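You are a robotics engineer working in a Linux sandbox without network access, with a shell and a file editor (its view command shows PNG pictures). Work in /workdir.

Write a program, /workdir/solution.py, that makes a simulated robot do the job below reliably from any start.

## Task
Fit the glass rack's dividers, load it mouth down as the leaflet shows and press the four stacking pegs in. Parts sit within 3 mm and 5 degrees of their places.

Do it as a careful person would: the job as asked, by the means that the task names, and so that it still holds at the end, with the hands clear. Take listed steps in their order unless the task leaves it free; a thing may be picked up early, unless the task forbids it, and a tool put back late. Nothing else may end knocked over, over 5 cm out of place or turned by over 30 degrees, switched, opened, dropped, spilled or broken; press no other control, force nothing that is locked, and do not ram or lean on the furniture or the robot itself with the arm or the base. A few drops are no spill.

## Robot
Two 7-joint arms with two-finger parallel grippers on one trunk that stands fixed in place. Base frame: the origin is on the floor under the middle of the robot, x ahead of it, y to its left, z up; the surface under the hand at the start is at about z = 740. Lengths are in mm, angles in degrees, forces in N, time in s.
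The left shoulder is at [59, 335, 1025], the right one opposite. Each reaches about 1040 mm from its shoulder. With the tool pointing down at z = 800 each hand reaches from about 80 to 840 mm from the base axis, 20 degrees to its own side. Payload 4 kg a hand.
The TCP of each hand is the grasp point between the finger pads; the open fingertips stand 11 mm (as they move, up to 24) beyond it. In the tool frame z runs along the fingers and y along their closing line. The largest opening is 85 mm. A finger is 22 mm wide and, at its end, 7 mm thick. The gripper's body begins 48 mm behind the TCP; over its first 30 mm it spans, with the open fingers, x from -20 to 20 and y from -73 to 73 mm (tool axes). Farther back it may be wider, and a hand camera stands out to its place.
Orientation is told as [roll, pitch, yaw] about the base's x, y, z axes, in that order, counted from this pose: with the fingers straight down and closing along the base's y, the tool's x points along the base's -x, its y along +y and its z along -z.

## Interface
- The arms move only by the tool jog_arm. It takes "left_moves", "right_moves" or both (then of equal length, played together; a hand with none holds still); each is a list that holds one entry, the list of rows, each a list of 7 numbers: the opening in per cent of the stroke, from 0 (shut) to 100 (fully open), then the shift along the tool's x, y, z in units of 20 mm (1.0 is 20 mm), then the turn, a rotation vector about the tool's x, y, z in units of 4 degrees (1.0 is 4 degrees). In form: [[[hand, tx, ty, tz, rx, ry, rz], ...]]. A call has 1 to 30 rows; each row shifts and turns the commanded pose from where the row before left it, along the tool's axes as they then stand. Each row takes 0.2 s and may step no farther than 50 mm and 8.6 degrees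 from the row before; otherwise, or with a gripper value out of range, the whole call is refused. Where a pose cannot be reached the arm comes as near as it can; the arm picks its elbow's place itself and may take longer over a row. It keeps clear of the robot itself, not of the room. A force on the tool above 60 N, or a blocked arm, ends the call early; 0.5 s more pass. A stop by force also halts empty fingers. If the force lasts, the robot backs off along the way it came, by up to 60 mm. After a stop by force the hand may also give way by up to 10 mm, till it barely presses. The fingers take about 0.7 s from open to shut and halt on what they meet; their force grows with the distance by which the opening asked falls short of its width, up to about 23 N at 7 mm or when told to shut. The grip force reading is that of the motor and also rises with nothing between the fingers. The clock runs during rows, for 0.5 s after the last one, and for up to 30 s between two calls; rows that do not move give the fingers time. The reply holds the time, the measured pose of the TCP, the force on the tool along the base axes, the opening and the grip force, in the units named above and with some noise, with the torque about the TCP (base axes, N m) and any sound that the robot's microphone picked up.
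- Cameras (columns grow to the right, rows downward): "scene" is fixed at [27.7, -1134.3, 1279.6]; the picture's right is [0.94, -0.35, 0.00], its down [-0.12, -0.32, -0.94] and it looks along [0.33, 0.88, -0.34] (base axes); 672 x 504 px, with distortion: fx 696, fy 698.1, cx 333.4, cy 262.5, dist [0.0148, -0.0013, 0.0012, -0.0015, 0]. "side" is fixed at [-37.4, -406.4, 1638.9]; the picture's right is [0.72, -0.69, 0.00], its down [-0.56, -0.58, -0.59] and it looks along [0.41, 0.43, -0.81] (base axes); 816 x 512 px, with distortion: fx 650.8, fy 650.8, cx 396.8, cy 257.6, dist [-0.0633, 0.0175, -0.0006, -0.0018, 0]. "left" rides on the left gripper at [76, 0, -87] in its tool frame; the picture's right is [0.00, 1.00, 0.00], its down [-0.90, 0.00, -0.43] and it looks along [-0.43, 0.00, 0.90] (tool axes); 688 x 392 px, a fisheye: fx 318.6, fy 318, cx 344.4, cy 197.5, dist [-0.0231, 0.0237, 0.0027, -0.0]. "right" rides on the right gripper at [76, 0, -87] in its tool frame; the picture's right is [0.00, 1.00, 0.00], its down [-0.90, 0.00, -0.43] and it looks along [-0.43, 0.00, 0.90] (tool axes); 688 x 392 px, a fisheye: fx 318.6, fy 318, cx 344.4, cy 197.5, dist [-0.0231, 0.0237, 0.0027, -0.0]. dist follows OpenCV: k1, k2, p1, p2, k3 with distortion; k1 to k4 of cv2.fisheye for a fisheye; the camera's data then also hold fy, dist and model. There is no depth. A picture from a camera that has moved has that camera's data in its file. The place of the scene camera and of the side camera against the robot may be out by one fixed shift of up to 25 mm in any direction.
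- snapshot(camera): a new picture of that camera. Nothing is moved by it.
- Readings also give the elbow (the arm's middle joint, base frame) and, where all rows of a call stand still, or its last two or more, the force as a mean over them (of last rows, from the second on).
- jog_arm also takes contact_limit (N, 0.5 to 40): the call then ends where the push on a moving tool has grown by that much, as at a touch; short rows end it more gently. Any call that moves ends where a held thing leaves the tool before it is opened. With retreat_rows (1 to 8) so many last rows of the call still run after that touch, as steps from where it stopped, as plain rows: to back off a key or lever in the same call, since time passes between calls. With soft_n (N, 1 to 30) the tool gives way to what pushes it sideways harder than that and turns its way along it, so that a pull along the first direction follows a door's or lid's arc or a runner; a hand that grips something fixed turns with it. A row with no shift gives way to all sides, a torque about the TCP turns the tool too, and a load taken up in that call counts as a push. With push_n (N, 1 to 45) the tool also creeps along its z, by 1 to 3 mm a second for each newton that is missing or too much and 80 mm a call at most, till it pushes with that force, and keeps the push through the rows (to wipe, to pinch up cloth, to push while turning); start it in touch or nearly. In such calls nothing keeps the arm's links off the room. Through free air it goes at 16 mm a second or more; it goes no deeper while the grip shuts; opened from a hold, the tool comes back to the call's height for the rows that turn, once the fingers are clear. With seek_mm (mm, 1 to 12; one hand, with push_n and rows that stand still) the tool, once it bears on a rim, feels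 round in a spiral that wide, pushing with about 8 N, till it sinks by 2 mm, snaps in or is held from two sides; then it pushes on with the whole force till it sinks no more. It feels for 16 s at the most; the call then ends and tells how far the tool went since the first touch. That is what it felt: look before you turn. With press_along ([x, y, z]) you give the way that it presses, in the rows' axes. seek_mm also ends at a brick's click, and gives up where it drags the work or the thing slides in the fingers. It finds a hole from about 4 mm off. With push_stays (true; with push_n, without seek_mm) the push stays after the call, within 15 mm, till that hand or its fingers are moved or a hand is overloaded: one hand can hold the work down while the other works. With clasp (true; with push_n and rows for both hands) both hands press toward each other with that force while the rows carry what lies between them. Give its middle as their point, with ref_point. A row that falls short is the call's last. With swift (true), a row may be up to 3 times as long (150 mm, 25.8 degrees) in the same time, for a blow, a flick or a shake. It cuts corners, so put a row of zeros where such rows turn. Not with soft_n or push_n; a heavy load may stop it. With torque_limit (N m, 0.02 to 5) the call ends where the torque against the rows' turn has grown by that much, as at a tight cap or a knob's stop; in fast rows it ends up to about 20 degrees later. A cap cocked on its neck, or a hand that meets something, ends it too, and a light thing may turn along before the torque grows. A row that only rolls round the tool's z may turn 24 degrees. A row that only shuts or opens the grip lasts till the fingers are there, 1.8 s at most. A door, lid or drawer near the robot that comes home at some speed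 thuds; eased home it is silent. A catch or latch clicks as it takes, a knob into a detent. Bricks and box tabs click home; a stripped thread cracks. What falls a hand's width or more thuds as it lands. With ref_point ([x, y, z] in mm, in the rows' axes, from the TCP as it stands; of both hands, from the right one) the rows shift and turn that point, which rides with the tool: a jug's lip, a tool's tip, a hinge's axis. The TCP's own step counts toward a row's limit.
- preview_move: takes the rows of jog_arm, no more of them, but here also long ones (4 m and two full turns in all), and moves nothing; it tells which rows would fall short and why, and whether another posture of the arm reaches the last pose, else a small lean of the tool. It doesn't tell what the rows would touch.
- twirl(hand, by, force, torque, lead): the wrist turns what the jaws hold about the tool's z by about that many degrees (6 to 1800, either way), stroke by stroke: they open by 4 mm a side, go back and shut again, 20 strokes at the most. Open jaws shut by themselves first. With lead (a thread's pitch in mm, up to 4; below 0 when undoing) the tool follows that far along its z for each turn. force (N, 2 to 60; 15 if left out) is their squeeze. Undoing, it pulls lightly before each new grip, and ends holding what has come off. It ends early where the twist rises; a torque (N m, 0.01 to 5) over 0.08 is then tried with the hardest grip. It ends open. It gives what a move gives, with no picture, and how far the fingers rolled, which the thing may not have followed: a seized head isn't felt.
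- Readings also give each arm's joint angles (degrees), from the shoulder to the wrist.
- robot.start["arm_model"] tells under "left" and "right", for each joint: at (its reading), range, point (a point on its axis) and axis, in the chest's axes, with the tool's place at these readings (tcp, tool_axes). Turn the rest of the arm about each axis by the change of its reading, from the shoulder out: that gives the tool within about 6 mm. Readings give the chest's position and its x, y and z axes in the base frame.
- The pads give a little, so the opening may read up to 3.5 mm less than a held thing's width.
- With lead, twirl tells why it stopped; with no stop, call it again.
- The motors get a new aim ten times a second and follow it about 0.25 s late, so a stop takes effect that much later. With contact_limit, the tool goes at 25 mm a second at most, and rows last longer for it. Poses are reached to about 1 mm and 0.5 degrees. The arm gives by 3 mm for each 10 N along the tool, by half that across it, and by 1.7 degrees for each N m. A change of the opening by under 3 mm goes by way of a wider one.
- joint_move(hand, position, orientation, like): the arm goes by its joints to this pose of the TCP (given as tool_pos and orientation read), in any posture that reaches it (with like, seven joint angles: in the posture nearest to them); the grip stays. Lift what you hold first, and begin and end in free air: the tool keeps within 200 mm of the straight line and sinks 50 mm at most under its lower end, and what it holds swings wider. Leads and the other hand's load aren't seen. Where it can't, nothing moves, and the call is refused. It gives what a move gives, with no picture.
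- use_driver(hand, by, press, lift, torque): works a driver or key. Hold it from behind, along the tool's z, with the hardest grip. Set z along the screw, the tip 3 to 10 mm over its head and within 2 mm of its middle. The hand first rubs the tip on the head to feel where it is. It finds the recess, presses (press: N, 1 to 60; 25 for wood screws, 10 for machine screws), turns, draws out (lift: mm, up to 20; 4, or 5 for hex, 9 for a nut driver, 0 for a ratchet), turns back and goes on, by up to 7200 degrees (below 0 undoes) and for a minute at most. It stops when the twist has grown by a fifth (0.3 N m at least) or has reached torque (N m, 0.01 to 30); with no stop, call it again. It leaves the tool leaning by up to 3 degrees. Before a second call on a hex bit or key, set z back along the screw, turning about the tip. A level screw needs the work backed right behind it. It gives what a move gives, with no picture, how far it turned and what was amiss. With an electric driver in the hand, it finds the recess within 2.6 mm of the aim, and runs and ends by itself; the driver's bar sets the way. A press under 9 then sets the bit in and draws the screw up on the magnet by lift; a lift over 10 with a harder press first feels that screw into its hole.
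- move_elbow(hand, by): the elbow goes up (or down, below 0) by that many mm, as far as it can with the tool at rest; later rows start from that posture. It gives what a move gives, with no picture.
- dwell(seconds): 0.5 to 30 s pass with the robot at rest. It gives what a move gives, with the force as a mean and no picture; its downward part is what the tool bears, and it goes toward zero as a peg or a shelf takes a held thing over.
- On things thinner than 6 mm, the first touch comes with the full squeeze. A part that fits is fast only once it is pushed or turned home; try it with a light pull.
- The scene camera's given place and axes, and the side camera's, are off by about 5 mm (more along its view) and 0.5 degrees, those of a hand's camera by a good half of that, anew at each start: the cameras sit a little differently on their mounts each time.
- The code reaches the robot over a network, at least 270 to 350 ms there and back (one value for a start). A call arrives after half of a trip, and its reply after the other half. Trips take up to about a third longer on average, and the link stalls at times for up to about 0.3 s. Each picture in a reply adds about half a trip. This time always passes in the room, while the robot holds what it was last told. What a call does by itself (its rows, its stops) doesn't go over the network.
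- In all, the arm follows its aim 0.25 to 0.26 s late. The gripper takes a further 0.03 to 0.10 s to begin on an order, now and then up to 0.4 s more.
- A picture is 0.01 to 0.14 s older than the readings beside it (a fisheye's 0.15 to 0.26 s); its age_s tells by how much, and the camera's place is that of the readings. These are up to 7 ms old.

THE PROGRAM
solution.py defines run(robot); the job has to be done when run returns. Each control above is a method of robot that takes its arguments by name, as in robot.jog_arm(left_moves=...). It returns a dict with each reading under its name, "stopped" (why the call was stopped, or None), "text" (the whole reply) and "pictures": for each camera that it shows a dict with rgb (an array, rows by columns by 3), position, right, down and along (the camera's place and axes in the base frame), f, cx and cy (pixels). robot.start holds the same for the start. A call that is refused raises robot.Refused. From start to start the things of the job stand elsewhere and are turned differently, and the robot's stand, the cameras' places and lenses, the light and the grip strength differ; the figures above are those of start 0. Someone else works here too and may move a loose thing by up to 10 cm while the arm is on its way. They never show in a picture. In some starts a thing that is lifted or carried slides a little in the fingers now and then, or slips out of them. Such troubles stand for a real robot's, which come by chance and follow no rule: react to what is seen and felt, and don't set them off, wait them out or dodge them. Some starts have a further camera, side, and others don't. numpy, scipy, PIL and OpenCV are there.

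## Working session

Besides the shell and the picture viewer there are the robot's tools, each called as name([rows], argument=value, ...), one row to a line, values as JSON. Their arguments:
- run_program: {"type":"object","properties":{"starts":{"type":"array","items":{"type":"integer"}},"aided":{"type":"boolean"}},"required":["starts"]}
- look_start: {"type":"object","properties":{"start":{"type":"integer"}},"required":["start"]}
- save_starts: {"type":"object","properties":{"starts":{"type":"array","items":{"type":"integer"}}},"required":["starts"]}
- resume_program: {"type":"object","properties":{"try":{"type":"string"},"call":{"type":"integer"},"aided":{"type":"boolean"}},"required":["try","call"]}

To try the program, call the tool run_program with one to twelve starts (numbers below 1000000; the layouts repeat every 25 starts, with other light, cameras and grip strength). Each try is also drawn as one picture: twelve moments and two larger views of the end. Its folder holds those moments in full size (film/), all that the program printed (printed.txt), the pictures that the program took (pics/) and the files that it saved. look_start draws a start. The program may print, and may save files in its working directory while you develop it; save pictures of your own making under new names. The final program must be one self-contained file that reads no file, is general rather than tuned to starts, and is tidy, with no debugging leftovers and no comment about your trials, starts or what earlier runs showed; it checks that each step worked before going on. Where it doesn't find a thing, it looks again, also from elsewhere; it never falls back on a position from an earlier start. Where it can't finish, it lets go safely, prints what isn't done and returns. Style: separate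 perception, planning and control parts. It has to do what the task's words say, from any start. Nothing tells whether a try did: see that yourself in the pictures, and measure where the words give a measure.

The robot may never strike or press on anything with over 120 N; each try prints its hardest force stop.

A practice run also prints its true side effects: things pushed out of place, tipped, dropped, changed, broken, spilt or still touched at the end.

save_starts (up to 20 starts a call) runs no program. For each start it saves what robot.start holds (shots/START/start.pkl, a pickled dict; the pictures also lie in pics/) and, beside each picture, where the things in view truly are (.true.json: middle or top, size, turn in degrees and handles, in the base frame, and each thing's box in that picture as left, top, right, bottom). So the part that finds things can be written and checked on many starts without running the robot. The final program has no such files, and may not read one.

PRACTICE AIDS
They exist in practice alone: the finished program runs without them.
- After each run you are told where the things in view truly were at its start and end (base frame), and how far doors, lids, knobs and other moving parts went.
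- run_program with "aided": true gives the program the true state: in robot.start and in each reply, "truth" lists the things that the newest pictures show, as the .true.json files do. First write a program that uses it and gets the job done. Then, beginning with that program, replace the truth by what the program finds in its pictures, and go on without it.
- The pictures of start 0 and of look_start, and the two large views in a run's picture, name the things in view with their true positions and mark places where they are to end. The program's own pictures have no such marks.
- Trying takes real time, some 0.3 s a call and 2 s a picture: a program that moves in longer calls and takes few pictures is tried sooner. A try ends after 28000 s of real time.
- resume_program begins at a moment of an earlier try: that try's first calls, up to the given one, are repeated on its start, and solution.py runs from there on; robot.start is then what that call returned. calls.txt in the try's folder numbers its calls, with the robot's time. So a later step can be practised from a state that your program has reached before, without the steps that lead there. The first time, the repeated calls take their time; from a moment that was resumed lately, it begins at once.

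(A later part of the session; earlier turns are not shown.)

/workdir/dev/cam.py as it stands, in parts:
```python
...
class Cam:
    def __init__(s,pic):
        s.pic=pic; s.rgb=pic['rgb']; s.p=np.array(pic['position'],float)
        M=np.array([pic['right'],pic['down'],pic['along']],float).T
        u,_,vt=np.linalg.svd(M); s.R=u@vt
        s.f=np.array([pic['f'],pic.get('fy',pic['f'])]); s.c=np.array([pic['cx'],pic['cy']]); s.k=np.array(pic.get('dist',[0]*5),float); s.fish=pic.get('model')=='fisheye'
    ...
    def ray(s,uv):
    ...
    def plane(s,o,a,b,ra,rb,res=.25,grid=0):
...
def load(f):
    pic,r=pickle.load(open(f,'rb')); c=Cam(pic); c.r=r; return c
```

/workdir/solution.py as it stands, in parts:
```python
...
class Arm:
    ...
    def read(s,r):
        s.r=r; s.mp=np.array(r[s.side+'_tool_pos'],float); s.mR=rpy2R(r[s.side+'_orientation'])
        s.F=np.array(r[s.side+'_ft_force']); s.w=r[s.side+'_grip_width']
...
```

View /tmp/m.png

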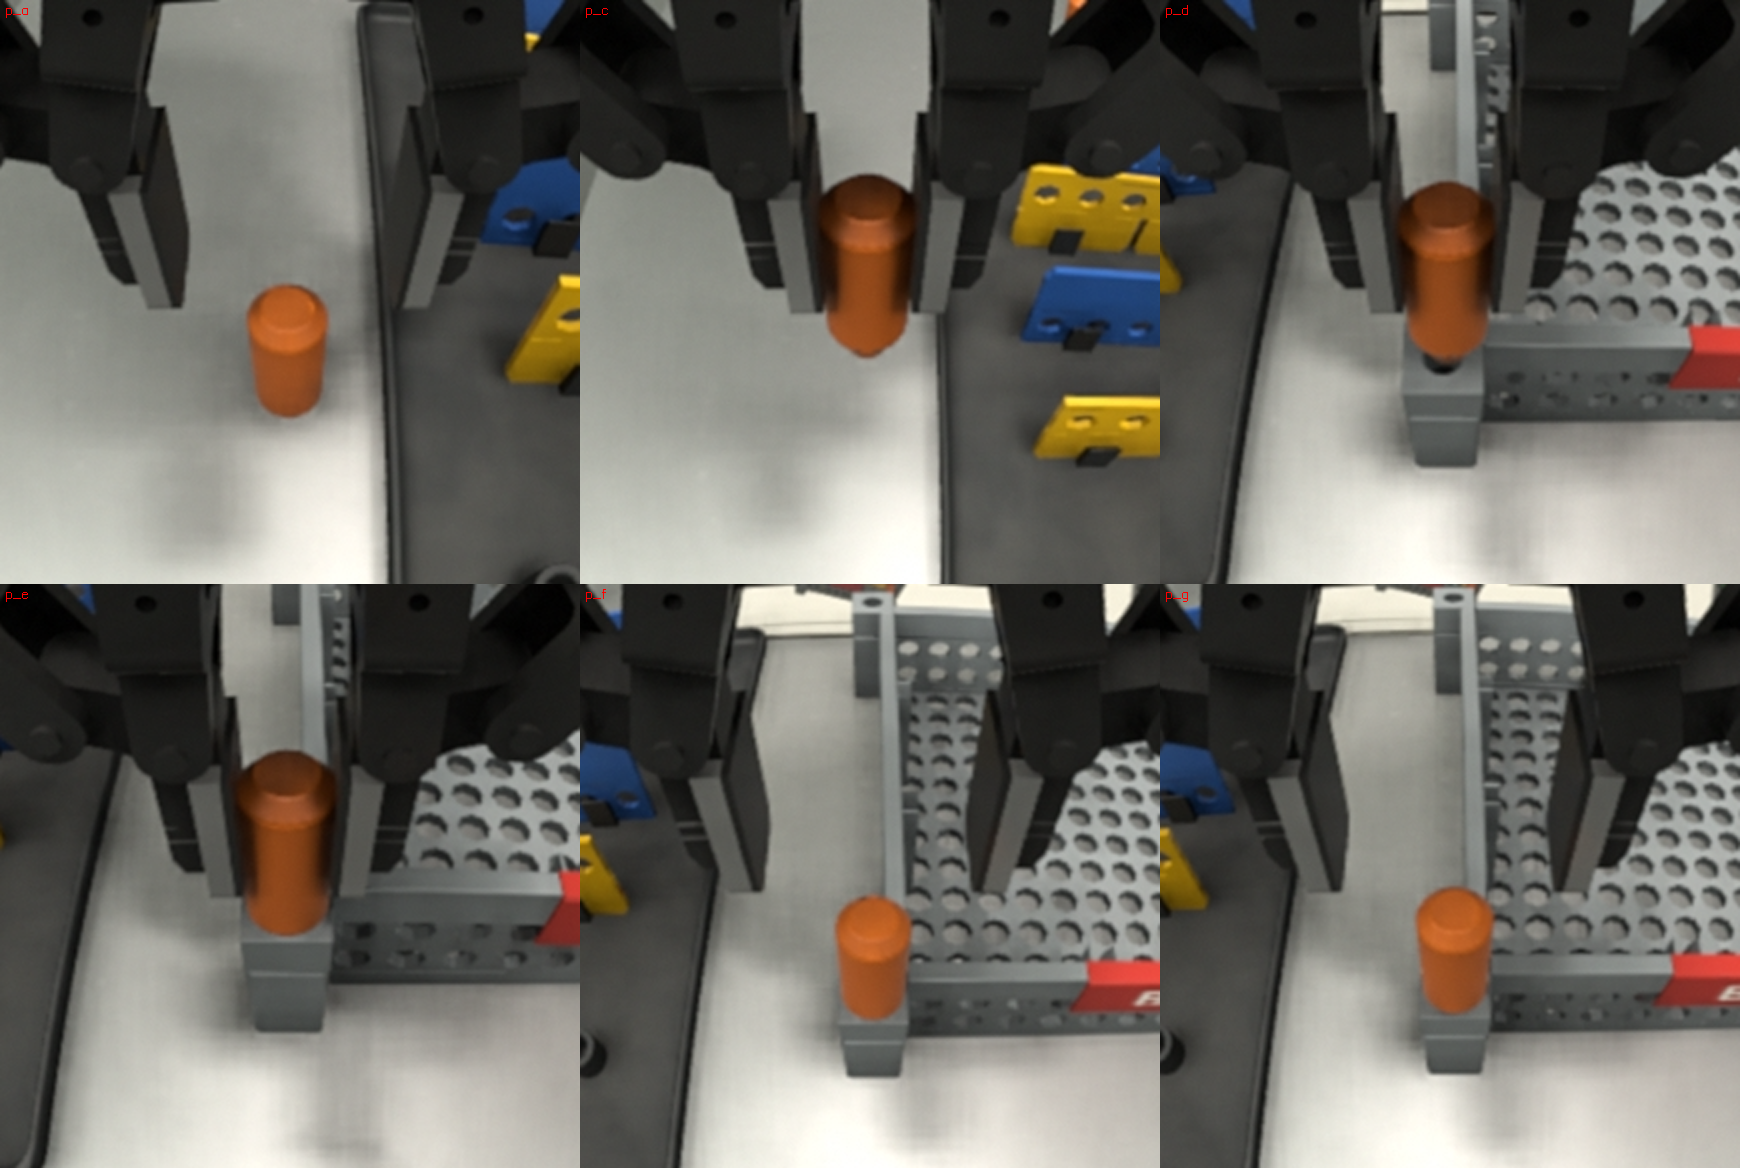

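```bash
cd /workdir
python3 - <<'E'
import cv2
im=cv2.imread('/workdir/runs/005_start1/film.png'); print(im.shape)
h=im.shape[0]
cv2.imwrite('/tmp/m.png',im[int(h*.58):])
E
cat > /tmp/a.py <<'E'
import sys; sys.path.insert(0,'dev')
from cam import *
c=load('runs/004_start1/l2.pkl')
im=c.rgb[::-1,::-1,::-1].copy()
# post squares in the FROM ABOVE drawing (rotated picture coordinates)
pts=np.array([[417,742-510],[540,743-510],[417,863-510]])/1.3
uv=np.array([687,391])-pts
d=c.ray(uv); d=d@c.R; m=d[:,:2]/d[:,2:]
print(m)
# perspective picture around it
ctr=d.mean(0); ctr/=np.linalg.norm(ctr); a=np.cross([0,-1,0],ctr); a/=np.linalg.norm(a); b=np.cross(ctr,a)
out=c.plane(c.p+c.R@ctr*100,c.R@a,c.R@b,(-22,30),(-22,30),.07)
cv2.imwrite('/tmp/m2.png',out)
E
python3 /tmp/a.py
```

```text
(1000, 1280, 3)
[[ 0.06869067  0.0474079 ]
 [-0.23295674  0.04575672]
 [ 0.07014601 -0.2512241 ]]
```

View /tmp/m.png

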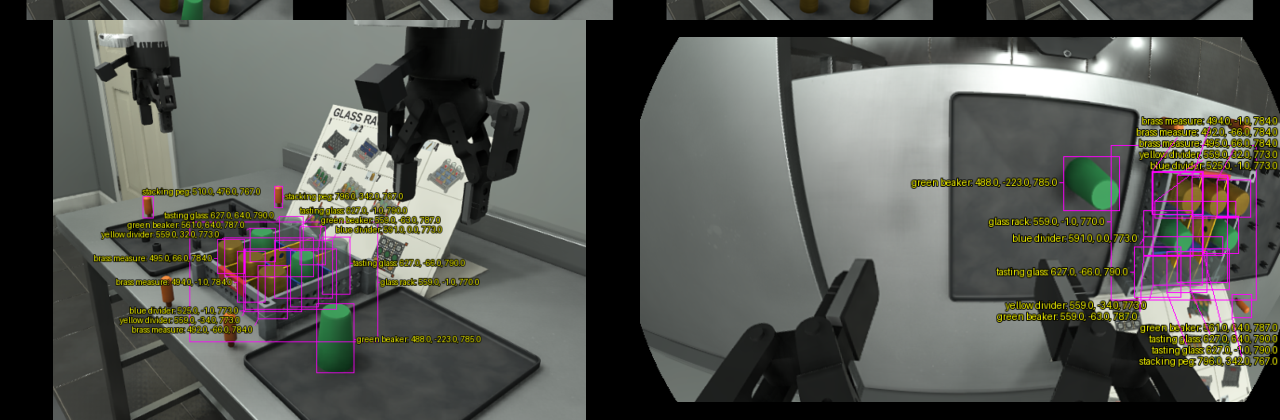

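View /tmp/m2.png

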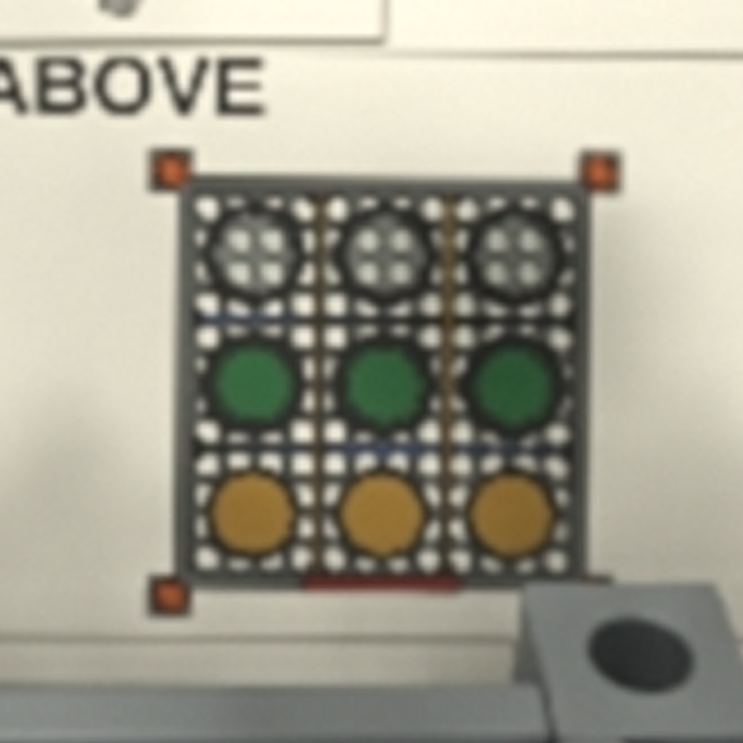

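```bash
mkdir -p /workdir/src; cd /workdir
cat > src/00_head.py <<'E'
"""Fit a glass rack's dividers, load its glasses mouth down and press its stacking pegs in.

Lengths are in mm and angles in degrees, in the robot's base frame unless a name says otherwise.
The file has four parts: what is known of the parts and the hand, perception, planning, control.
"""
import itertools
from dataclasses import dataclass, field

import cv2
import numpy as np
from scipy.optimize import least_squares
from scipy.spatial.transform import Rotation

# ======================================================================================
# The parts, the hand and small geometric helpers
# ======================================================================================

TABLE = 740.0
TRAY = 4.0

# The rack's own frame: the origin is under its middle, x points away from the red tag, z up.
RACK_INNER = 97.5
RACK_OUTER = 103.5
RACK_FLOOR = 6.0
RACK_WALL = 60.0
RACK_TOP = 61.0
RACK_HALF = 118.5
POST = 108.0
POST_HOLE = 5.0
GUIDE = 33.0
CELL = 66.0
TAG_HALF = 40.0

DIVIDER_LENGTH = 193.0
DIVIDER_THICK = 3.2
DIVIDER_HEIGHT = 54.0

# Outlines of the round parts as (height over the lower end, radius); glasses stand mouth down.
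OUTLINE = {
    "clear": ((0.0, 26.0), (88.0, 21.0)),
    "green": ((0.0, 27.0), (82.0, 20.5)),
    "brass": ((0.0, 24.5), (76.0, 22.0)),
    "peg": ((0.0, 4.8), (14.0, 4.8), (14.0, 9.5), (51.0, 9.5), (55.0, 6.0)),
}
PIN = 14.0

GLASSES = ("clear", "green", "brass")
DIVIDERS = ("blue", "yellow")

EX, EY, EZ = np.eye(3)
TOOL_DOWN = np.diag([-1.0, 1.0, -1.0])
CAMERA_ON_TOOL = np.array([76.0, 0.0, -87.0])
STROKE = 85.0


def unit(v):
    v = np.asarray(v, float)
    return v / np.maximum(np.linalg.norm(v, axis=-1, keepdims=True), 1e-12)


def turn(axis, degrees):
    return Rotation.from_rotvec(unit(axis) * degrees, degrees=True).as_matrix()


def from_rotvec(degrees):
    return Rotation.from_rotvec(degrees, degrees=True).as_matrix()


def to_rotvec(matrix):
    return Rotation.from_matrix(matrix).as_rotvec(degrees=True)


def wrap(degrees, period=360.0):
    return (degrees + period / 2) % period - period / 2


def heading(v):
    return float(np.degrees(np.arctan2(v[1], v[0])))


def angle_between(a, b):
    return float(np.degrees(np.arccos(np.clip(unit(a) @ unit(b), -1, 1))))


def tool_axes(yaw, lean=0.0):
    """The tool pointing down, turned by yaw; with lean its fingers tip away from its camera."""
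    return turn(EZ, yaw) @ turn(EY, -lean) @ TOOL_DOWN


def axes_around(z):
    """Some right-handed axes whose third one is z."""
    z = unit(z)
    x = unit(np.cross(EY if abs(z[1]) < 0.9 else EX, z))
    return np.column_stack([x, np.cross(z, x), z])


@dataclass
class Pose:
    p: np.ndarray
    R: np.ndarray

    def __matmul__(self, other):
        return Pose(self.p + self.R @ other.p, self.R @ other.R)

    def inverse(self):
        return Pose(-self.R.T @ self.p, self.R.T)

    def apply(self, points):
        return np.asarray(points, float) @ self.R.T + self.p

    def local(self, points):
        return (np.asarray(points, float) - self.p) @ self.R

    def shifted(self, by):
        return Pose(self.p + np.asarray(by, float), self.R)

    @property
    def yaw(self):
        return heading(self.R[:, 0])


def level_pose(x, y, z, yaw):
    return Pose(np.array([x, y, z], float), turn(EZ, yaw))


def box_corners(xs, ys, zs):
    return np.array(list(itertools.product(xs, ys, zs)), float)


def finger_joint(opening):
    """Where a finger's inner joint stands in the tool's y and z at this opening."""
    y = opening / 2 + 7.5
    return y, -77.5 + np.sqrt(57.5 ** 2 - (y - 13.2) ** 2)


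def fingertip(opening):
    """How far the fingertips stand beyond the TCP at this opening."""
    return finger_joint(opening)[1] + 44.5


def finger_parts(opening):
    """The corners of the convex pieces of both fingers and the palm, in the tool's frame."""
    y, z = finger_joint(opening)
    gap = opening / 2
    swing = np.radians(38.4 - 45.8 * opening / STROKE)
    crank = 30.6 + 31.8 * np.cos(swing), -83.5 + 31.8 * np.sin(swing)

    def link(half, a, b, radius=6.0):
        return np.vstack([box_corners((-half, half), (c[0] - radius, c[0] + radius),
                                      (c[1] - radius, c[1] + radius)) for c in (a, b)])

    finger = [box_corners((-11, 11), (gap, gap + 7), (z + 7, z + 44.5)),
              np.vstack([box_corners((-8, 8), (gap + 7, gap + 13), (z + 37,)),
                         box_corners((-8, 8), (gap + 7, gap + 17), (z + 5,))]),
              link(13.5, (y, z), (y + 18, z - 6.5)),
              link(19.5, (13.2, -77.5), (y, z)),
              link(8.0, crank, (y + 18, z - 6.5))]
    palm = box_corners((-20, 20), (-42, 42), (-95, -68))
    return finger + [part * [1, -1, 1] for part in finger] + [palm]

E
cat > src/10_camera.py <<'E'

# ======================================================================================
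# Perception
# ======================================================================================

class View:
    """One picture of a hand's fisheye camera, with the camera's place and what hides the scene."""

    def __init__(self, picture, opening, mount):
        self.rgb = np.ascontiguousarray(picture["rgb"])
        u, _, vt = np.linalg.svd(np.array([picture[k] for k in ("right", "down", "along")], float).T)
        self.told = Pose(np.array(picture["position"], float), u @ vt)
        self.focal = np.array([picture["f"], picture.get("fy", picture["f"])], float)
        self.centre = np.array([picture["cx"], picture["cy"]], float)
        self.lens = np.array(picture["dist"], float)
        self.tool = self.told @ Pose(CAMERA_ON_TOOL, turn(EY, -25.45) @ turn(EZ, 90)).inverse()
        self.set_mount(mount)
        self.grey = np.log(self.rgb.astype(np.float32).mean(axis=2) + 12.0)
        self.clear = self._clear_of_hand(opening)

    def set_mount(self, mount):
        """mount: the camera's true shift and turn against the place that the robot tells."""
        self.pose = self.told @ Pose(np.array(mount[:3]), from_rotvec(mount[3:]))

    def _bend(self, theta):
        t2, k = theta * theta, self.lens
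        return 1 + t2 * (k[0] + t2 * (k[1] + t2 * (k[2] + t2 * k[3])))

    def project(self, points):
        q = self.pose.local(points)
        r = np.maximum(np.hypot(q[..., 0], q[..., 1]), 1e-9)
        theta = np.arctan2(r, q[..., 2])
        return q[..., :2] * (theta * self._bend(theta) / r)[..., None] * self.focal + self.centre

    def rays(self, pixels):
        m = (np.asarray(pixels, float) - self.centre) / self.focal
        bent = np.maximum(np.hypot(m[..., 0], m[..., 1]), 1e-9)
        theta = bent
        for _ in range(6):
            theta = bent / self._bend(theta)
        q = np.concatenate([m * (np.sin(theta) / bent)[..., None], np.cos(theta)[..., None]], -1)
        return q @ self.pose.R.T

    def on_level(self, pixels, z):
        d = self.rays(pixels)
        return self.pose.p + d * ((z - self.pose.p[2]) / np.minimum(d[..., 2], -1e-3))[..., None]

    def cover(self, solids, grow=0):
        """The mask of the pixels that these convex solids, each given by points, cover."""
        mask = np.zeros(self.rgb.shape[:2], np.uint8)
        for points in solids:
            if self.pose.local(points)[:, 2].min() > 1.0:
                hull = cv2.convexHull(np.round(self.project(points) * 8).astype(np.int32))
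                cv2.fillConvexPoly(mask, hull, 1, shift=3)
        return cv2.dilate(mask, np.ones((2 * grow + 1,) * 2, np.uint8)) if grow else mask

    def _clear_of_hand(self, opening):
        hidden = self.cover([self.tool.apply(part) for part in finger_parts(opening)], grow=5)
        rows, cols = np.indices(hidden.shape)
        hidden[np.hypot(cols - self.centre[0], rows - self.centre[1]) > 338] = 1
        hidden[:2] = hidden[-2:] = 1
        return (1 - hidden).astype(np.float32)

    @staticmethod
    def sample(image, pixels):
        flat = np.asarray(pixels, np.float32).reshape(-1, 2)
        count, width = len(flat), 1024
        flat = np.vstack([flat, np.zeros((width - count % width, 2), np.float32)])
        values = cv2.remap(image, flat.reshape(-1, width, 2), None, cv2.INTER_LINEAR)
        return values.reshape(-1, *image.shape[2:])[:count].reshape(np.shape(pixels)[:-1] + image.shape[2:])

    def sees(self, points):
        return self.sample(self.clear, self.project(points)) > 0.99

    def normals(self, points, tangents, outward):
        """Pixels of edge points and the edges' normals in the picture, signed as outward."""
        pixels = self.project(points)
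        along = unit(self.project(points + 0.5 * tangents) - pixels)
        normal = along[:, ::-1] * [1, -1]
        side = np.sum((self.project(points + 0.5 * outward) - pixels) * normal, axis=1)
        return pixels, normal * np.where(side < 0, -1, 1)[:, None]

    def edge_offsets(self, image, pixels, normals, reach, sign, least):
        """Searches along the normals for the nearest clear step of the image.

        sign is -1 where the image must fall along the normal, 1 where rise, 0 for either.
        Gives each step's offset in pixels and whether there is one.
        """
        steps = np.arange(-reach - 1.5, reach + 1.6, 0.5)
        line = pixels[:, None] + steps[None, :, None] * normals[:, None]
        beside = normals[:, None, ::-1] * [1, -1]
        profile = sum(self.sample(image, line + k * beside) for k in (-1, 0, 1)) / 3
        slope = profile[:, 4:] - profile[:, :-4]
        sign = np.broadcast_to(sign, len(pixels))[:, None]
        slope = np.where(sign == 0, np.abs(slope), slope * sign)
        mid = slope[:, 1:-1]
        peak = (mid >= slope[:, :-2]) & (mid > slope[:, 2:]) & (mid > least)
        merit = peak * np.sqrt(np.maximum(mid, 0)) * np.exp(-0.5 * (steps[3:-3] / (0.7 * reach)) ** 2)
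        best, rows = merit.argmax(axis=1), np.arange(len(pixels))
        a, b, c = (slope[rows, best + k] for k in range(3))
        offset = steps[3:-3][best] + 0.25 * (a - c) / np.minimum(a - 2 * b + c, -1e-9)
        free = self.sample(self.clear, line[:, [0, len(steps) // 2, -1]]).min(axis=1) > 0.99
        return offset, (merit[rows, best] > 0) & free

E
cat > src/20_rack.py <<'E'

# ---- The rack

def rack_edges():
    """Points on the edges of the rack's top, their tangents and the way off the top face."""
    rows = []
    for quarter in range(4):
        Q = turn(EZ, 90 * quarter)
        side = []
        for s in np.arange(-90.0, 90.1, 4.0):
            if quarter == 2 and abs(s) < TAG_HALF + 3:
                continue
            if abs(abs(s) - GUIDE) > 8:
                side.append(([RACK_INNER, s, RACK_WALL], EY, -EX, 0))
            side.append(([RACK_OUTER, s, RACK_WALL], EY, EX, 1))
        for s in np.arange(-7.5, 7.6, 2.5):
            side.append(([RACK_HALF, POST + s, RACK_TOP], EY, EX, 2))
            side.append(([POST + s, RACK_HALF, RACK_TOP], EX, EY, 2))
        for a in np.radians(np.arange(0, 360, 20)):
            out = np.array([np.cos(a), np.sin(a), 0])
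            side.append(([POST, POST, RACK_TOP] + POST_HOLE * out, np.cross(EZ, out), -out, 3))
        rows += [(Q @ p, Q @ t, Q @ o, k) for p, t, o, k in side]
    return tuple(np.array(column) for column in zip(*rows))


RACK_POINTS, RACK_TANGENTS, RACK_OFF_TOP, RACK_EDGE_KIND = rack_edges()


def redness(rgb):
    r, g, b = np.moveaxis(rgb.astype(np.float32), -1, 0)
    return np.clip((r - np.maximum(g, b) - 1.5 * np.maximum(g - b, 0)) / (r + 20), 0, 1)


def search_rack(views):
    """The rack's rough pose, from where its rim and post holes fit a plan of the pictures best."""
    step, span = 2.0, 480.0
    middle = np.array([560.0, 0.0, TABLE + RACK_WALL])
    u, v = np.meshgrid(np.arange(-span, span, step), np.arange(-span, span, step))
    plans = []
    for view in views:
        pixels = view.project(middle + np.stack([u, v, 0 * u], -1))
        plans.append((view, view.sample(cv2.GaussianBlur(view.grey, (0, 0), 0.8), pixels),
                      view.sample(view.clear, pixels)))
    rim, post = round((RACK_INNER + RACK_OUTER) / 2 / step), round(POST / step)
    best = (-np.inf, None)
    for yaw in np.arange(-45.0, 45.0, 2.0):
        warp = cv2.getRotationMatrix2D((span / step, span / step), yaw, 1.0)
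        walls, holes = [np.zeros_like(u, np.float32) for _ in range(2)], np.zeros_like(u, np.float32)
        for view, grey, clear in plans:
            grey, clear = (cv2.warpAffine(a, warp, a.shape[::-1]) for a in (grey, clear))
            clear = cv2.erode(clear, np.ones((7, 7), np.uint8))
            eye = (view.pose.p - middle) @ turn(EZ, yaw)
            for axis, ahead in ((1, eye[0] > u), (0, eye[1] > v)):
                face = np.where(ahead, np.roll(grey, -3, axis), np.roll(grey, 3, axis))
                walls[axis] += np.tanh((grey - face) / 0.2) * clear
            ring = np.minimum.reduce([np.roll(grey, k, axis) for k in (-4, 4) for axis in (0, 1)])
            holes += np.clip((ring - grey) / 0.4, 0, 1) * clear
        score = sum(np.roll(cv2.blur(walls[axis], (1, 90) if axis else (90, 1)), k, axis)
                    for axis in (0, 1) for k in (-rim, rim))
        holes = cv2.dilate(holes, np.ones((3, 3), np.uint8))
        score += 0.5 * sum(np.roll(holes, (j, k), (0, 1)) for j in (-post, post) for k in (-post, post))
        score[np.hypot(u, v) > span - 180] = -np.inf
        at = np.unravel_index(score.argmax(), score.shape)
        if score[at] > best[0]:
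            x, y, _ = middle + turn(EZ, yaw) @ [u[at], v[at], 0]
            best = (score[at], level_pose(x, y, TABLE, yaw))
    return best[1]


def face_tag(views, rack):
    """The rack's pose turned so that the red tag is on its -x wall; None if no tag is seen."""
    along = np.arange(-TAG_HALF + 8, TAG_HALF - 7, 4.0)
    tag = np.array([[-RACK_OUTER + d, s, RACK_TOP] for s in along for d in (1.0, 3.0)])
    poses = [rack @ level_pose(0, 0, 0, 90 * quarter) for quarter in range(4)]
    red = [max(float(np.mean(redness(view.sample(view.rgb, view.project(pose.apply(tag))))
                             * view.sees(pose.apply(tag)))) for view in views) for pose in poses]
    second, first = sorted(red)[-2:]
    return poses[int(np.argmax(red))] if first > max(0.06, 2 * second) else None


def rack_matches(view, rack, reach, hidden=None):
    """The model's edge points found in this view: indices, pixels, normals; and how many were sought."""
    points, off = rack.apply(RACK_POINTS), RACK_OFF_TOP @ rack.R.T
    pixels, normals = view.normals(points, RACK_TANGENTS @ rack.R.T, off)
    facing = np.sum(unit(view.pose.p - points) * off, axis=1)
    darker = (facing > 0.08) | (RACK_EDGE_KIND == 3)
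    offset, found = view.edge_offsets(view.grey, pixels, normals, reach, np.where(darker, -1, 0), 0.06)
    sought = view.sees(points) & (darker | (facing < -0.01))
    if hidden is not None:
        sought &= view.sample(hidden, pixels) == 0
    index = np.flatnonzero(found & sought)
    return index, (pixels + offset[:, None] * normals)[index], normals[index], int(sought.sum())


def rack_errors(view, rack, match):
    index, pixels, normals, _ = match
    return np.sum((view.project(rack.apply(RACK_POINTS[index])) - pixels) * normals, axis=1)


def fit_rack(views, rack, hidden=None, reaches=(7, 4, 2.5, 2)):
    """Refines the rack's pose. Gives it and the share of its sought edges that lie where it says."""
    hidden = hidden or [None] * len(views)
    state = np.array([*rack.p[:2], rack.yaw])
    for reach in reaches:
        pose = level_pose(*state[:2], rack.p[2], state[2])
        matches = [rack_matches(view, pose, reach, h) for view, h in zip(views, hidden)]
        if sum(len(m[0]) for m in matches) < 30:
            return rack, 0.0

        def errors(s):
            moved = level_pose(s[0], s[1], rack.p[2], s[2])
            return np.concatenate([rack_errors(v, moved, m) for v, m in zip(views, matches)])

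        state = least_squares(errors, state, loss="cauchy", f_scale=reach / 5).x
    share = np.sum(np.abs(errors(state)) < 0.9) / sum(m[3] for m in matches)
    return level_pose(*state[:2], rack.p[2], state[2]), float(share)


def fit_mount(views, rack, free_height):
    """Finds how the camera truly sits on its hand, from views of the rack taken from several sides.

    Gives the mount, the rack's pose and the share of edges that fit in the worst view.
    """
    state = np.array([0, 0, 0, 0, 0, 0, *rack.p, rack.yaw, 0.0])
    start = state.copy()
    spread = np.array([4, 4, 4, 0.5, 0.5, 0.5, 1e3, 1e3, 1.0 if free_height else 0.02, 1e3, 0.5])

    def place(s):
        for view in views:
            view.set_mount(s[:6])
        return level_pose(*s[6:10])

    for reach in (9, 7, 4, 2.5, 2):
        pose = place(state)
        matches = [rack_matches(view, pose, reach) for view in views]

        def each(s):
            pose = place(s)
            return [rack_errors(v, pose, m) + s[10] for v, m in zip(views, matches)]

        state = least_squares(lambda s: np.concatenate(each(s) + [0.5 * (s - start) / spread]),
                              state, loss="soft_l1", f_scale=reach / 8).x
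    share = min(np.sum(np.abs(e) < 0.9) / max(m[3], 1) for e, m in zip(each(state), matches))
    return state[:6], place(state), float(share)

E
cat > dev/load.py <<'E'
import glob,pickle,sys,os,time,json
for _f in sorted(glob.glob('/workdir/src/*.py')): exec(compile(open(_f).read(),_f,'exec'))
np.set_printoptions(suppress=True,linewidth=170,precision=2)
Z6=np.zeros(6)
def lv(f,side='left',mount=Z6,w=None):
    pic,r=pickle.load(open(f,'rb')); v=View(pic,r.get(side+'_grip_width',85) if w is None else w,mount); v.r=r; return v
def sv(s):
    d=pickle.load(open(f'/workdir/shots/{s}/start.pkl','rb')); return [View(d['pictures'][c],85,Z6) for c in ('left','right')]
def draw(v,pts=(),sc=2,mask=False,cols=((0,0,255),(0,255,0),(255,0,255),(255,255,0),(0,255,255)),px=()):
    im=v.rgb[...,::-1].copy()
    if mask: im[v.clear<.5]=im[v.clear<.5]//2+np.array([100,0,0],np.uint8)
    im=cv2.resize(im,None,fx=sc,fy=sc,interpolation=cv2.INTER_CUBIC if sc>1 else cv2.INTER_AREA)
    for k,P in enumerate([v.project(np.asarray(P)) for P in pts if len(P)]+list(px)):
        for u in P.reshape(-1,2):
            if np.abs(u).max()<5000: cv2.circle(im,tuple(np.round(((u+.5)*sc-.5)*8).astype(int).tolist()),7,cols[k%len(cols)],-1,cv2.LINE_AA,3)
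    return im
def tile(ims,cols,out='/tmp/m.png'):
    h=max(i.shape[0] for i in ims); w=max(i.shape[1] for i in ims)
    ims=[np.pad(i,((0,h-i.shape[0]),(0,w-i.shape[1]),(0,0))) for i in ims]
    while len(ims)%cols: ims.append(np.zeros_like(ims[0]))
    cv2.imwrite(out,np.vstack([np.hstack(ims[i:i+cols]) for i in range(0,len(ims),cols)]))
E
cat > /tmp/a.py <<'E'
exec(open('dev/load.py').read())
v=lv('runs/005_start1/d0_b.pkl'); print(v.tool.p,v.r['left_tool_pos'],Rotation.from_matrix(v.tool.R@TOOL_DOWN).as_euler('xyz',degrees=True),v.r['left_orientation'])
ims=[draw(lv('runs/004_start1/%s.pkl'%n,w=w),sc=1,mask=True)[180:] for n,w in (('g2',0),('f25',21),('f50',43),('f100',85))]
tile(ims,2)
for s in range(12):
    vs=sv(s); t=time.time(); r=search_rack(vs); t=time.time()-t; r2=face_tag(vs,r)
    r3,sh=fit_rack(vs,r2 or r)
    print(s,r.p,r.yaw,r2 and round(r2.yaw),r3.p,round(r3.yaw,1),round(sh,2),round(t,1))
E
python3 /tmp/a.py
```

```text
[571.12 310.96 835.29] [571.2, 311.2, 835.1] [ 0.03  0.16 89.12] [0.0, 0.1, 89.0]
0 [419.13 -14.94 740.  ] -7.0 83 [419.44 -15.21 740.  ] 83.4 0.39 0.6
1 [560.   0. 740.] -1.0 -1 [556.52  -0.6  740.  ] 0.1 0.54 0.5
2 [513.59  23.19 740.  ] 1.0 1 [514.59  24.87 740.  ] 0.3 0.42 0.6
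3 [454.96  55.84 740.  ] -1.0 -1 [455.74  55.47 740.  ] -0.7 0.53 0.6
4 [ 561.82 -100.96  740.  ] 9.0 9 [ 560.79 -100.71  740.  ] 9.8 0.51 0.6
5 [565.06 -54.1  740.  ] -1.0 -1 [565.44 -53.05 740.  ] -0.3 0.63 0.7
6 [522.7   40.66 740.  ] -1.0 -1 [520.76  43.56 740.  ] -0.8 0.49 0.6
7 [433.42 -51.09 740.  ] 10.999999999999998 11 [432.58 -54.09 740.  ] 11.5 0.49 0.6
8 [462.21  94.39 740.  ] -10.999999999999998 169 [462.75  92.45 740.  ] 169.3 0.68 0.7
9 [522.85  65.36 740.  ] 1.0 1 [523.41  68.14 740.  ] 0.9 0.63 0.6
10 [505.51 -11.62 740.  ] -9.0 -9 [507.4  -11.12 740.  ] -9.0 0.53 0.7
11 [517.8   11.27 740.  ] 1.0 -179 [515.01  11.36 740.  ] -178.7 0.43 0.6
```

View /tmp/m.png

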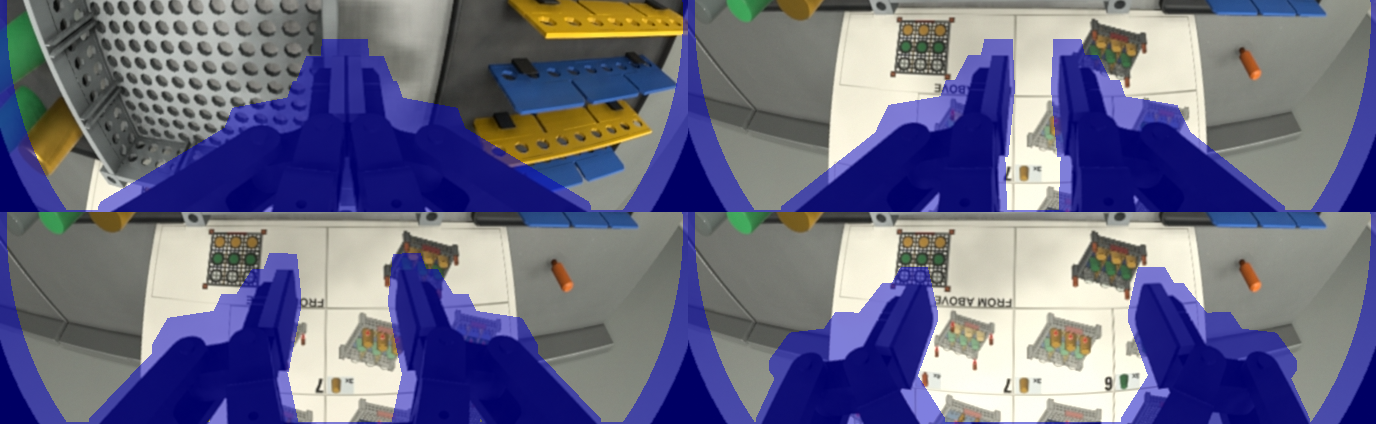

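```bash
cd /workdir; cat > /tmp/a.py <<'E'
exec(open('dev/load.py').read())
vs=[lv('runs/004_start1/%s.pkl'%n,w=w) for n,w in (('c0',85),('c1',85),('c2',85),('c3',85),('c6',85),('c7',85),('g1',0),('g2',0),('g3',0),('g4',0),('g5',0),('l2',85))]
vs+=[lv('runs/003_start1/%s.pkl'%n,w=85) for n in ('a_rack','a_rack2','a_leaf0','a_leaf3','a_leaf4','a_div')]
vs+=[lv('runs/005_start1/%s.pkl'%n) for n in ('d0_d','d0_e')]
t=time.time(); m,r,sh=fit_mount(vs,level_pose(558,0,740,0),True); print(m,r.p,r.yaw,sh,time.time()-t)
keys=['RACK_INNER','RACK_OUTER','RACK_WALL','RACK_TOP','RACK_HALF','POST','POST_HOLE']
G=globals(); d0=np.array([G[k] for k in keys])
for it in range(3):
    ms=[rack_matches(v,r,2.5) for v in vs]
    def f(s,sep=False):
        global RACK_POINTS
        for k,x in zip(keys,s[10:]): G[k]=x
        RACK_POINTS=rack_edges()[0]
        for v in vs: v.set_mount(s[:6])
        p=level_pose(s[6],s[7],740,s[8])
        e=[rack_errors(v,p,mm)+s[9] for v,mm in zip(vs,ms)]
        return e if sep else np.concatenate(e)
    s=least_squares(f,np.r_[m,r.p[:2],r.yaw,0,[G[k] for k in keys]],loss='cauchy',f_scale=.3,diff_step=1e-5,x_scale=1).x
    m=s[:6]; r=level_pose(s[6],s[7],740,s[8]); e=f(s,True)
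    print(s[:10],dict(zip(keys,s[10:].round(2).tolist())))
print([(round(float(np.median(abs(x))),2),len(x),mm[3]) for x,mm in zip(e,ms)])
for v in vs:
    p,sh=fit_rack([v],r); print((p.p-r.p)[:2],round(p.yaw-r.yaw,2),round(sh,2),end='; ')
tile([draw(vs[i],px=[ms[i][1][abs(e[i])<.7],ms[i][1][abs(e[i])>=.7]],sc=1.3,cols=((0,200,0),(0,0,255))) for i in (1,3)],2)
E
python3 /tmp/a.py
```

```text
[-0.99 -2.03 -1.59 -0.01  0.17  0.04] [560.17  -0.11 740.54] 0.13013016829574423 0.4792626728110599 0.5162358283996582
[ -1.24  -2.62  -1.62  -0.08   0.22   0.03 560.05  -0.21   0.14   0.48] {'RACK_INNER': 97.76, 'RACK_OUTER': 104.11, 'RACK_WALL': 60.04, 'RACK_TOP': 60.23, 'RACK_HALF': 118.09, 'POST': 107.99, 'POST_HOLE': 5.06}
[ -1.27  -2.63  -1.64  -0.08   0.23   0.03 560.04  -0.21   0.14   0.44] {'RACK_INNER': 97.76, 'RACK_OUTER': 104.17, 'RACK_WALL': 60.01, 'RACK_TOP': 60.22, 'RACK_HALF': 118.14, 'POST': 108.0, 'POST_HOLE': 5.06}
[ -1.27  -2.63  -1.64  -0.08   0.23   0.03 560.04  -0.21   0.14   0.44] {'RACK_INNER': 97.76, 'RACK_OUTER': 104.17, 'RACK_WALL': 60.01, 'RACK_TOP': 60.22, 'RACK_HALF': 118.14, 'POST': 108.0, 'POST_HOLE': 5.06}
[(0.3, 338, 392), (0.2, 296, 306), (0.25, 327, 368), (0.21, 324, 364), (0.19, 286, 319), (0.34, 294, 332), (0.16, 197, 213), (0.24, 191, 195), (0.23, 155, 158), (0.49, 124, 126), (0.17, 180, 194), (0.3, 179, 180), (0.19, 292, 333), (0.28, 274, 306), (0.69, 204, 217), (0.38, 248, 255), (0.36, 252, 254), (0.17, 379, 411), (0.31, 303, 317), (0.2, 281, 292)]
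[-0.34  0.04] -0.01 0.83; [ 0.19 -0.22] -0.03 0.93; [-0.34  0.15] 0.09 0.77; [ 0.02 -0.1 ] -0.14 0.79; [ 0.12 -0.04] -0.01 0.87; [-0.16 -0.23] 0.0 0.81; [-0.17 -0.17] -0.07 0.85; [0.26 0.21] 0.04 0.85; [-0.05  0.19] -0.09 0.78; [-0.17  0.19] 0.25 0.63; [0.21 0.11] -0.09 0.82; [ 0.08 -0.27] 0.1 0.85; [-0.15  0.18] -0.08 0.84; [-0.3  -0.07] -0.07 0.86; [0.65 0.53] 0.11 0.89; [-0.35  0.09] 0.08 0.8; [-0.62  0.32] -0.01 0.8; [0.29 0.35] -0.16 0.85; [-0.04 -0.12] 0.09 0.73; [-0.11 -0.09] 0.03 0.82; 
```

View /tmp/m.png

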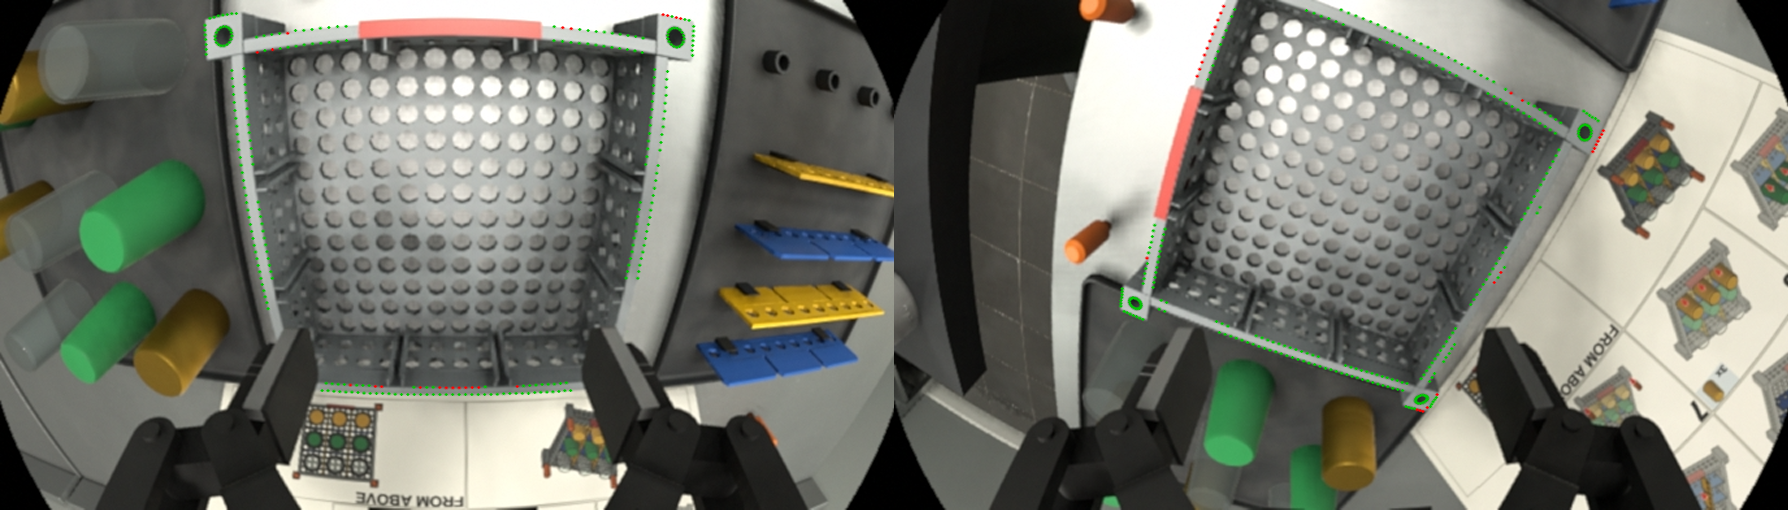

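```bash
cd /workdir; python3 - <<'E'
s=open('src/10_camera.py').read()
s=s.replace("self.grey = np.log(self.rgb.astype(np.float32).mean(axis=2) + 12.0)","self.grey = self.rgb.astype(np.float32).mean(axis=2)")
open('src/10_camera.py','w').write(s)
s=open('src/20_rack.py').read()
s=s.replace("view.sample(cv2.GaussianBlur(view.grey, (0, 0), 0.8), pixels)","view.sample(np.log(cv2.GaussianBlur(view.grey, (0, 0), 0.8) + 12), pixels)")
s=s.replace("np.where(darker, -1, 0), 0.06)","np.where(darker, -1, 0), 7.0)")
open('src/20_rack.py','w').write(s)
s=open('src/00_head.py').read()
s=s.replace("RACK_OUTER = 103.5","RACK_OUTER = 104.0").replace("RACK_TOP = 61.0","RACK_TOP = 60.0").replace("RACK_HALF = 118.5","RACK_HALF = 118.2")
open('src/00_head.py','w').write(s)
E
python3 /tmp/a.py | cut -c1-900
```

```text
[-1.08 -2.12 -1.8  -0.02  0.18  0.04] [560.05  -0.12 740.66] 0.11299056335645458 0.7327188940092166 0.48973846435546875
[ -1.22  -2.56  -1.65  -0.07   0.21   0.03 560.    -0.18   0.13   0.29] {'RACK_INNER': 97.78, 'RACK_OUTER': 104.18, 'RACK_WALL': 60.09, 'RACK_TOP': 60.32, 'RACK_HALF': 118.19, 'POST': 107.97, 'POST_HOLE': 5.21}
[ -1.22  -2.56  -1.66  -0.06   0.21   0.03 560.    -0.17   0.13   0.3 ] {'RACK_INNER': 97.79, 'RACK_OUTER': 104.18, 'RACK_WALL': 60.09, 'RACK_TOP': 60.31, 'RACK_HALF': 118.19, 'POST': 107.97, 'POST_HOLE': 5.21}
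[ -1.22  -2.56  -1.66  -0.07   0.21   0.03 560.    -0.17   0.13   0.3 ] {'RACK_INNER': 97.79, 'RACK_OUTER': 104.18, 'RACK_WALL': 60.09, 'RACK_TOP': 60.31, 'RACK_HALF': 118.19, 'POST': 107.97, 'POST_HOLE': 5.21}
[(0.28, 358, 392), (0.19, 301, 305), (0.18, 335, 368), (0.21, 334, 364), (0.19, 303, 319), (0.34, 310, 331), (0.12, 200, 213), (0.19, 191, 195), (0.22, 155, 158), (0.38, 123, 126), (0.15, 185, 194), (0.27, 179, 180), (0.15, 311, 332), (0.25, 287, 306), (0.71, 207, 217), (0.33, 253, 255), (0.26, 254, 254), (0.16, 390, 411), (0.34, 308, 317), (0.21, 282, 292)]
[-0.25 -0.05] -0.01 0.9; [ 0.22 -0.13] -0.01 0.97; [-0.22  0.18] 0.02 0.88; [ 0.   -0.18] -0.07 0.87; [-0.02  0.06] -0.04 0.91; [-0.1  -0.28] -0.02 0.85; [-0.1  -0.05] -0.03 0.92; [0.23 0.14] 0.02 0.93; [0.16 0.06] -0.19 0.96; [-0.08  0.16] 0.16 0.82; [0.16 0.04] -0.04 0.91; [0.16 0.02] 0.05 0.93; [-0.05  0.11] -0.05 0.91; [-0.26 -0.08] -0.02 0.9; [0.63 0.52] 0.1 0.92; [-0.24  0.14] 0.06 0.87; [-0.54  0.23] -0.0 0.88; [0.24 0.08] -0.08 0.95; [-0.02  0.03] 0.03 0.79; [-0.09 -0.07] 0.01 0.87; 
```

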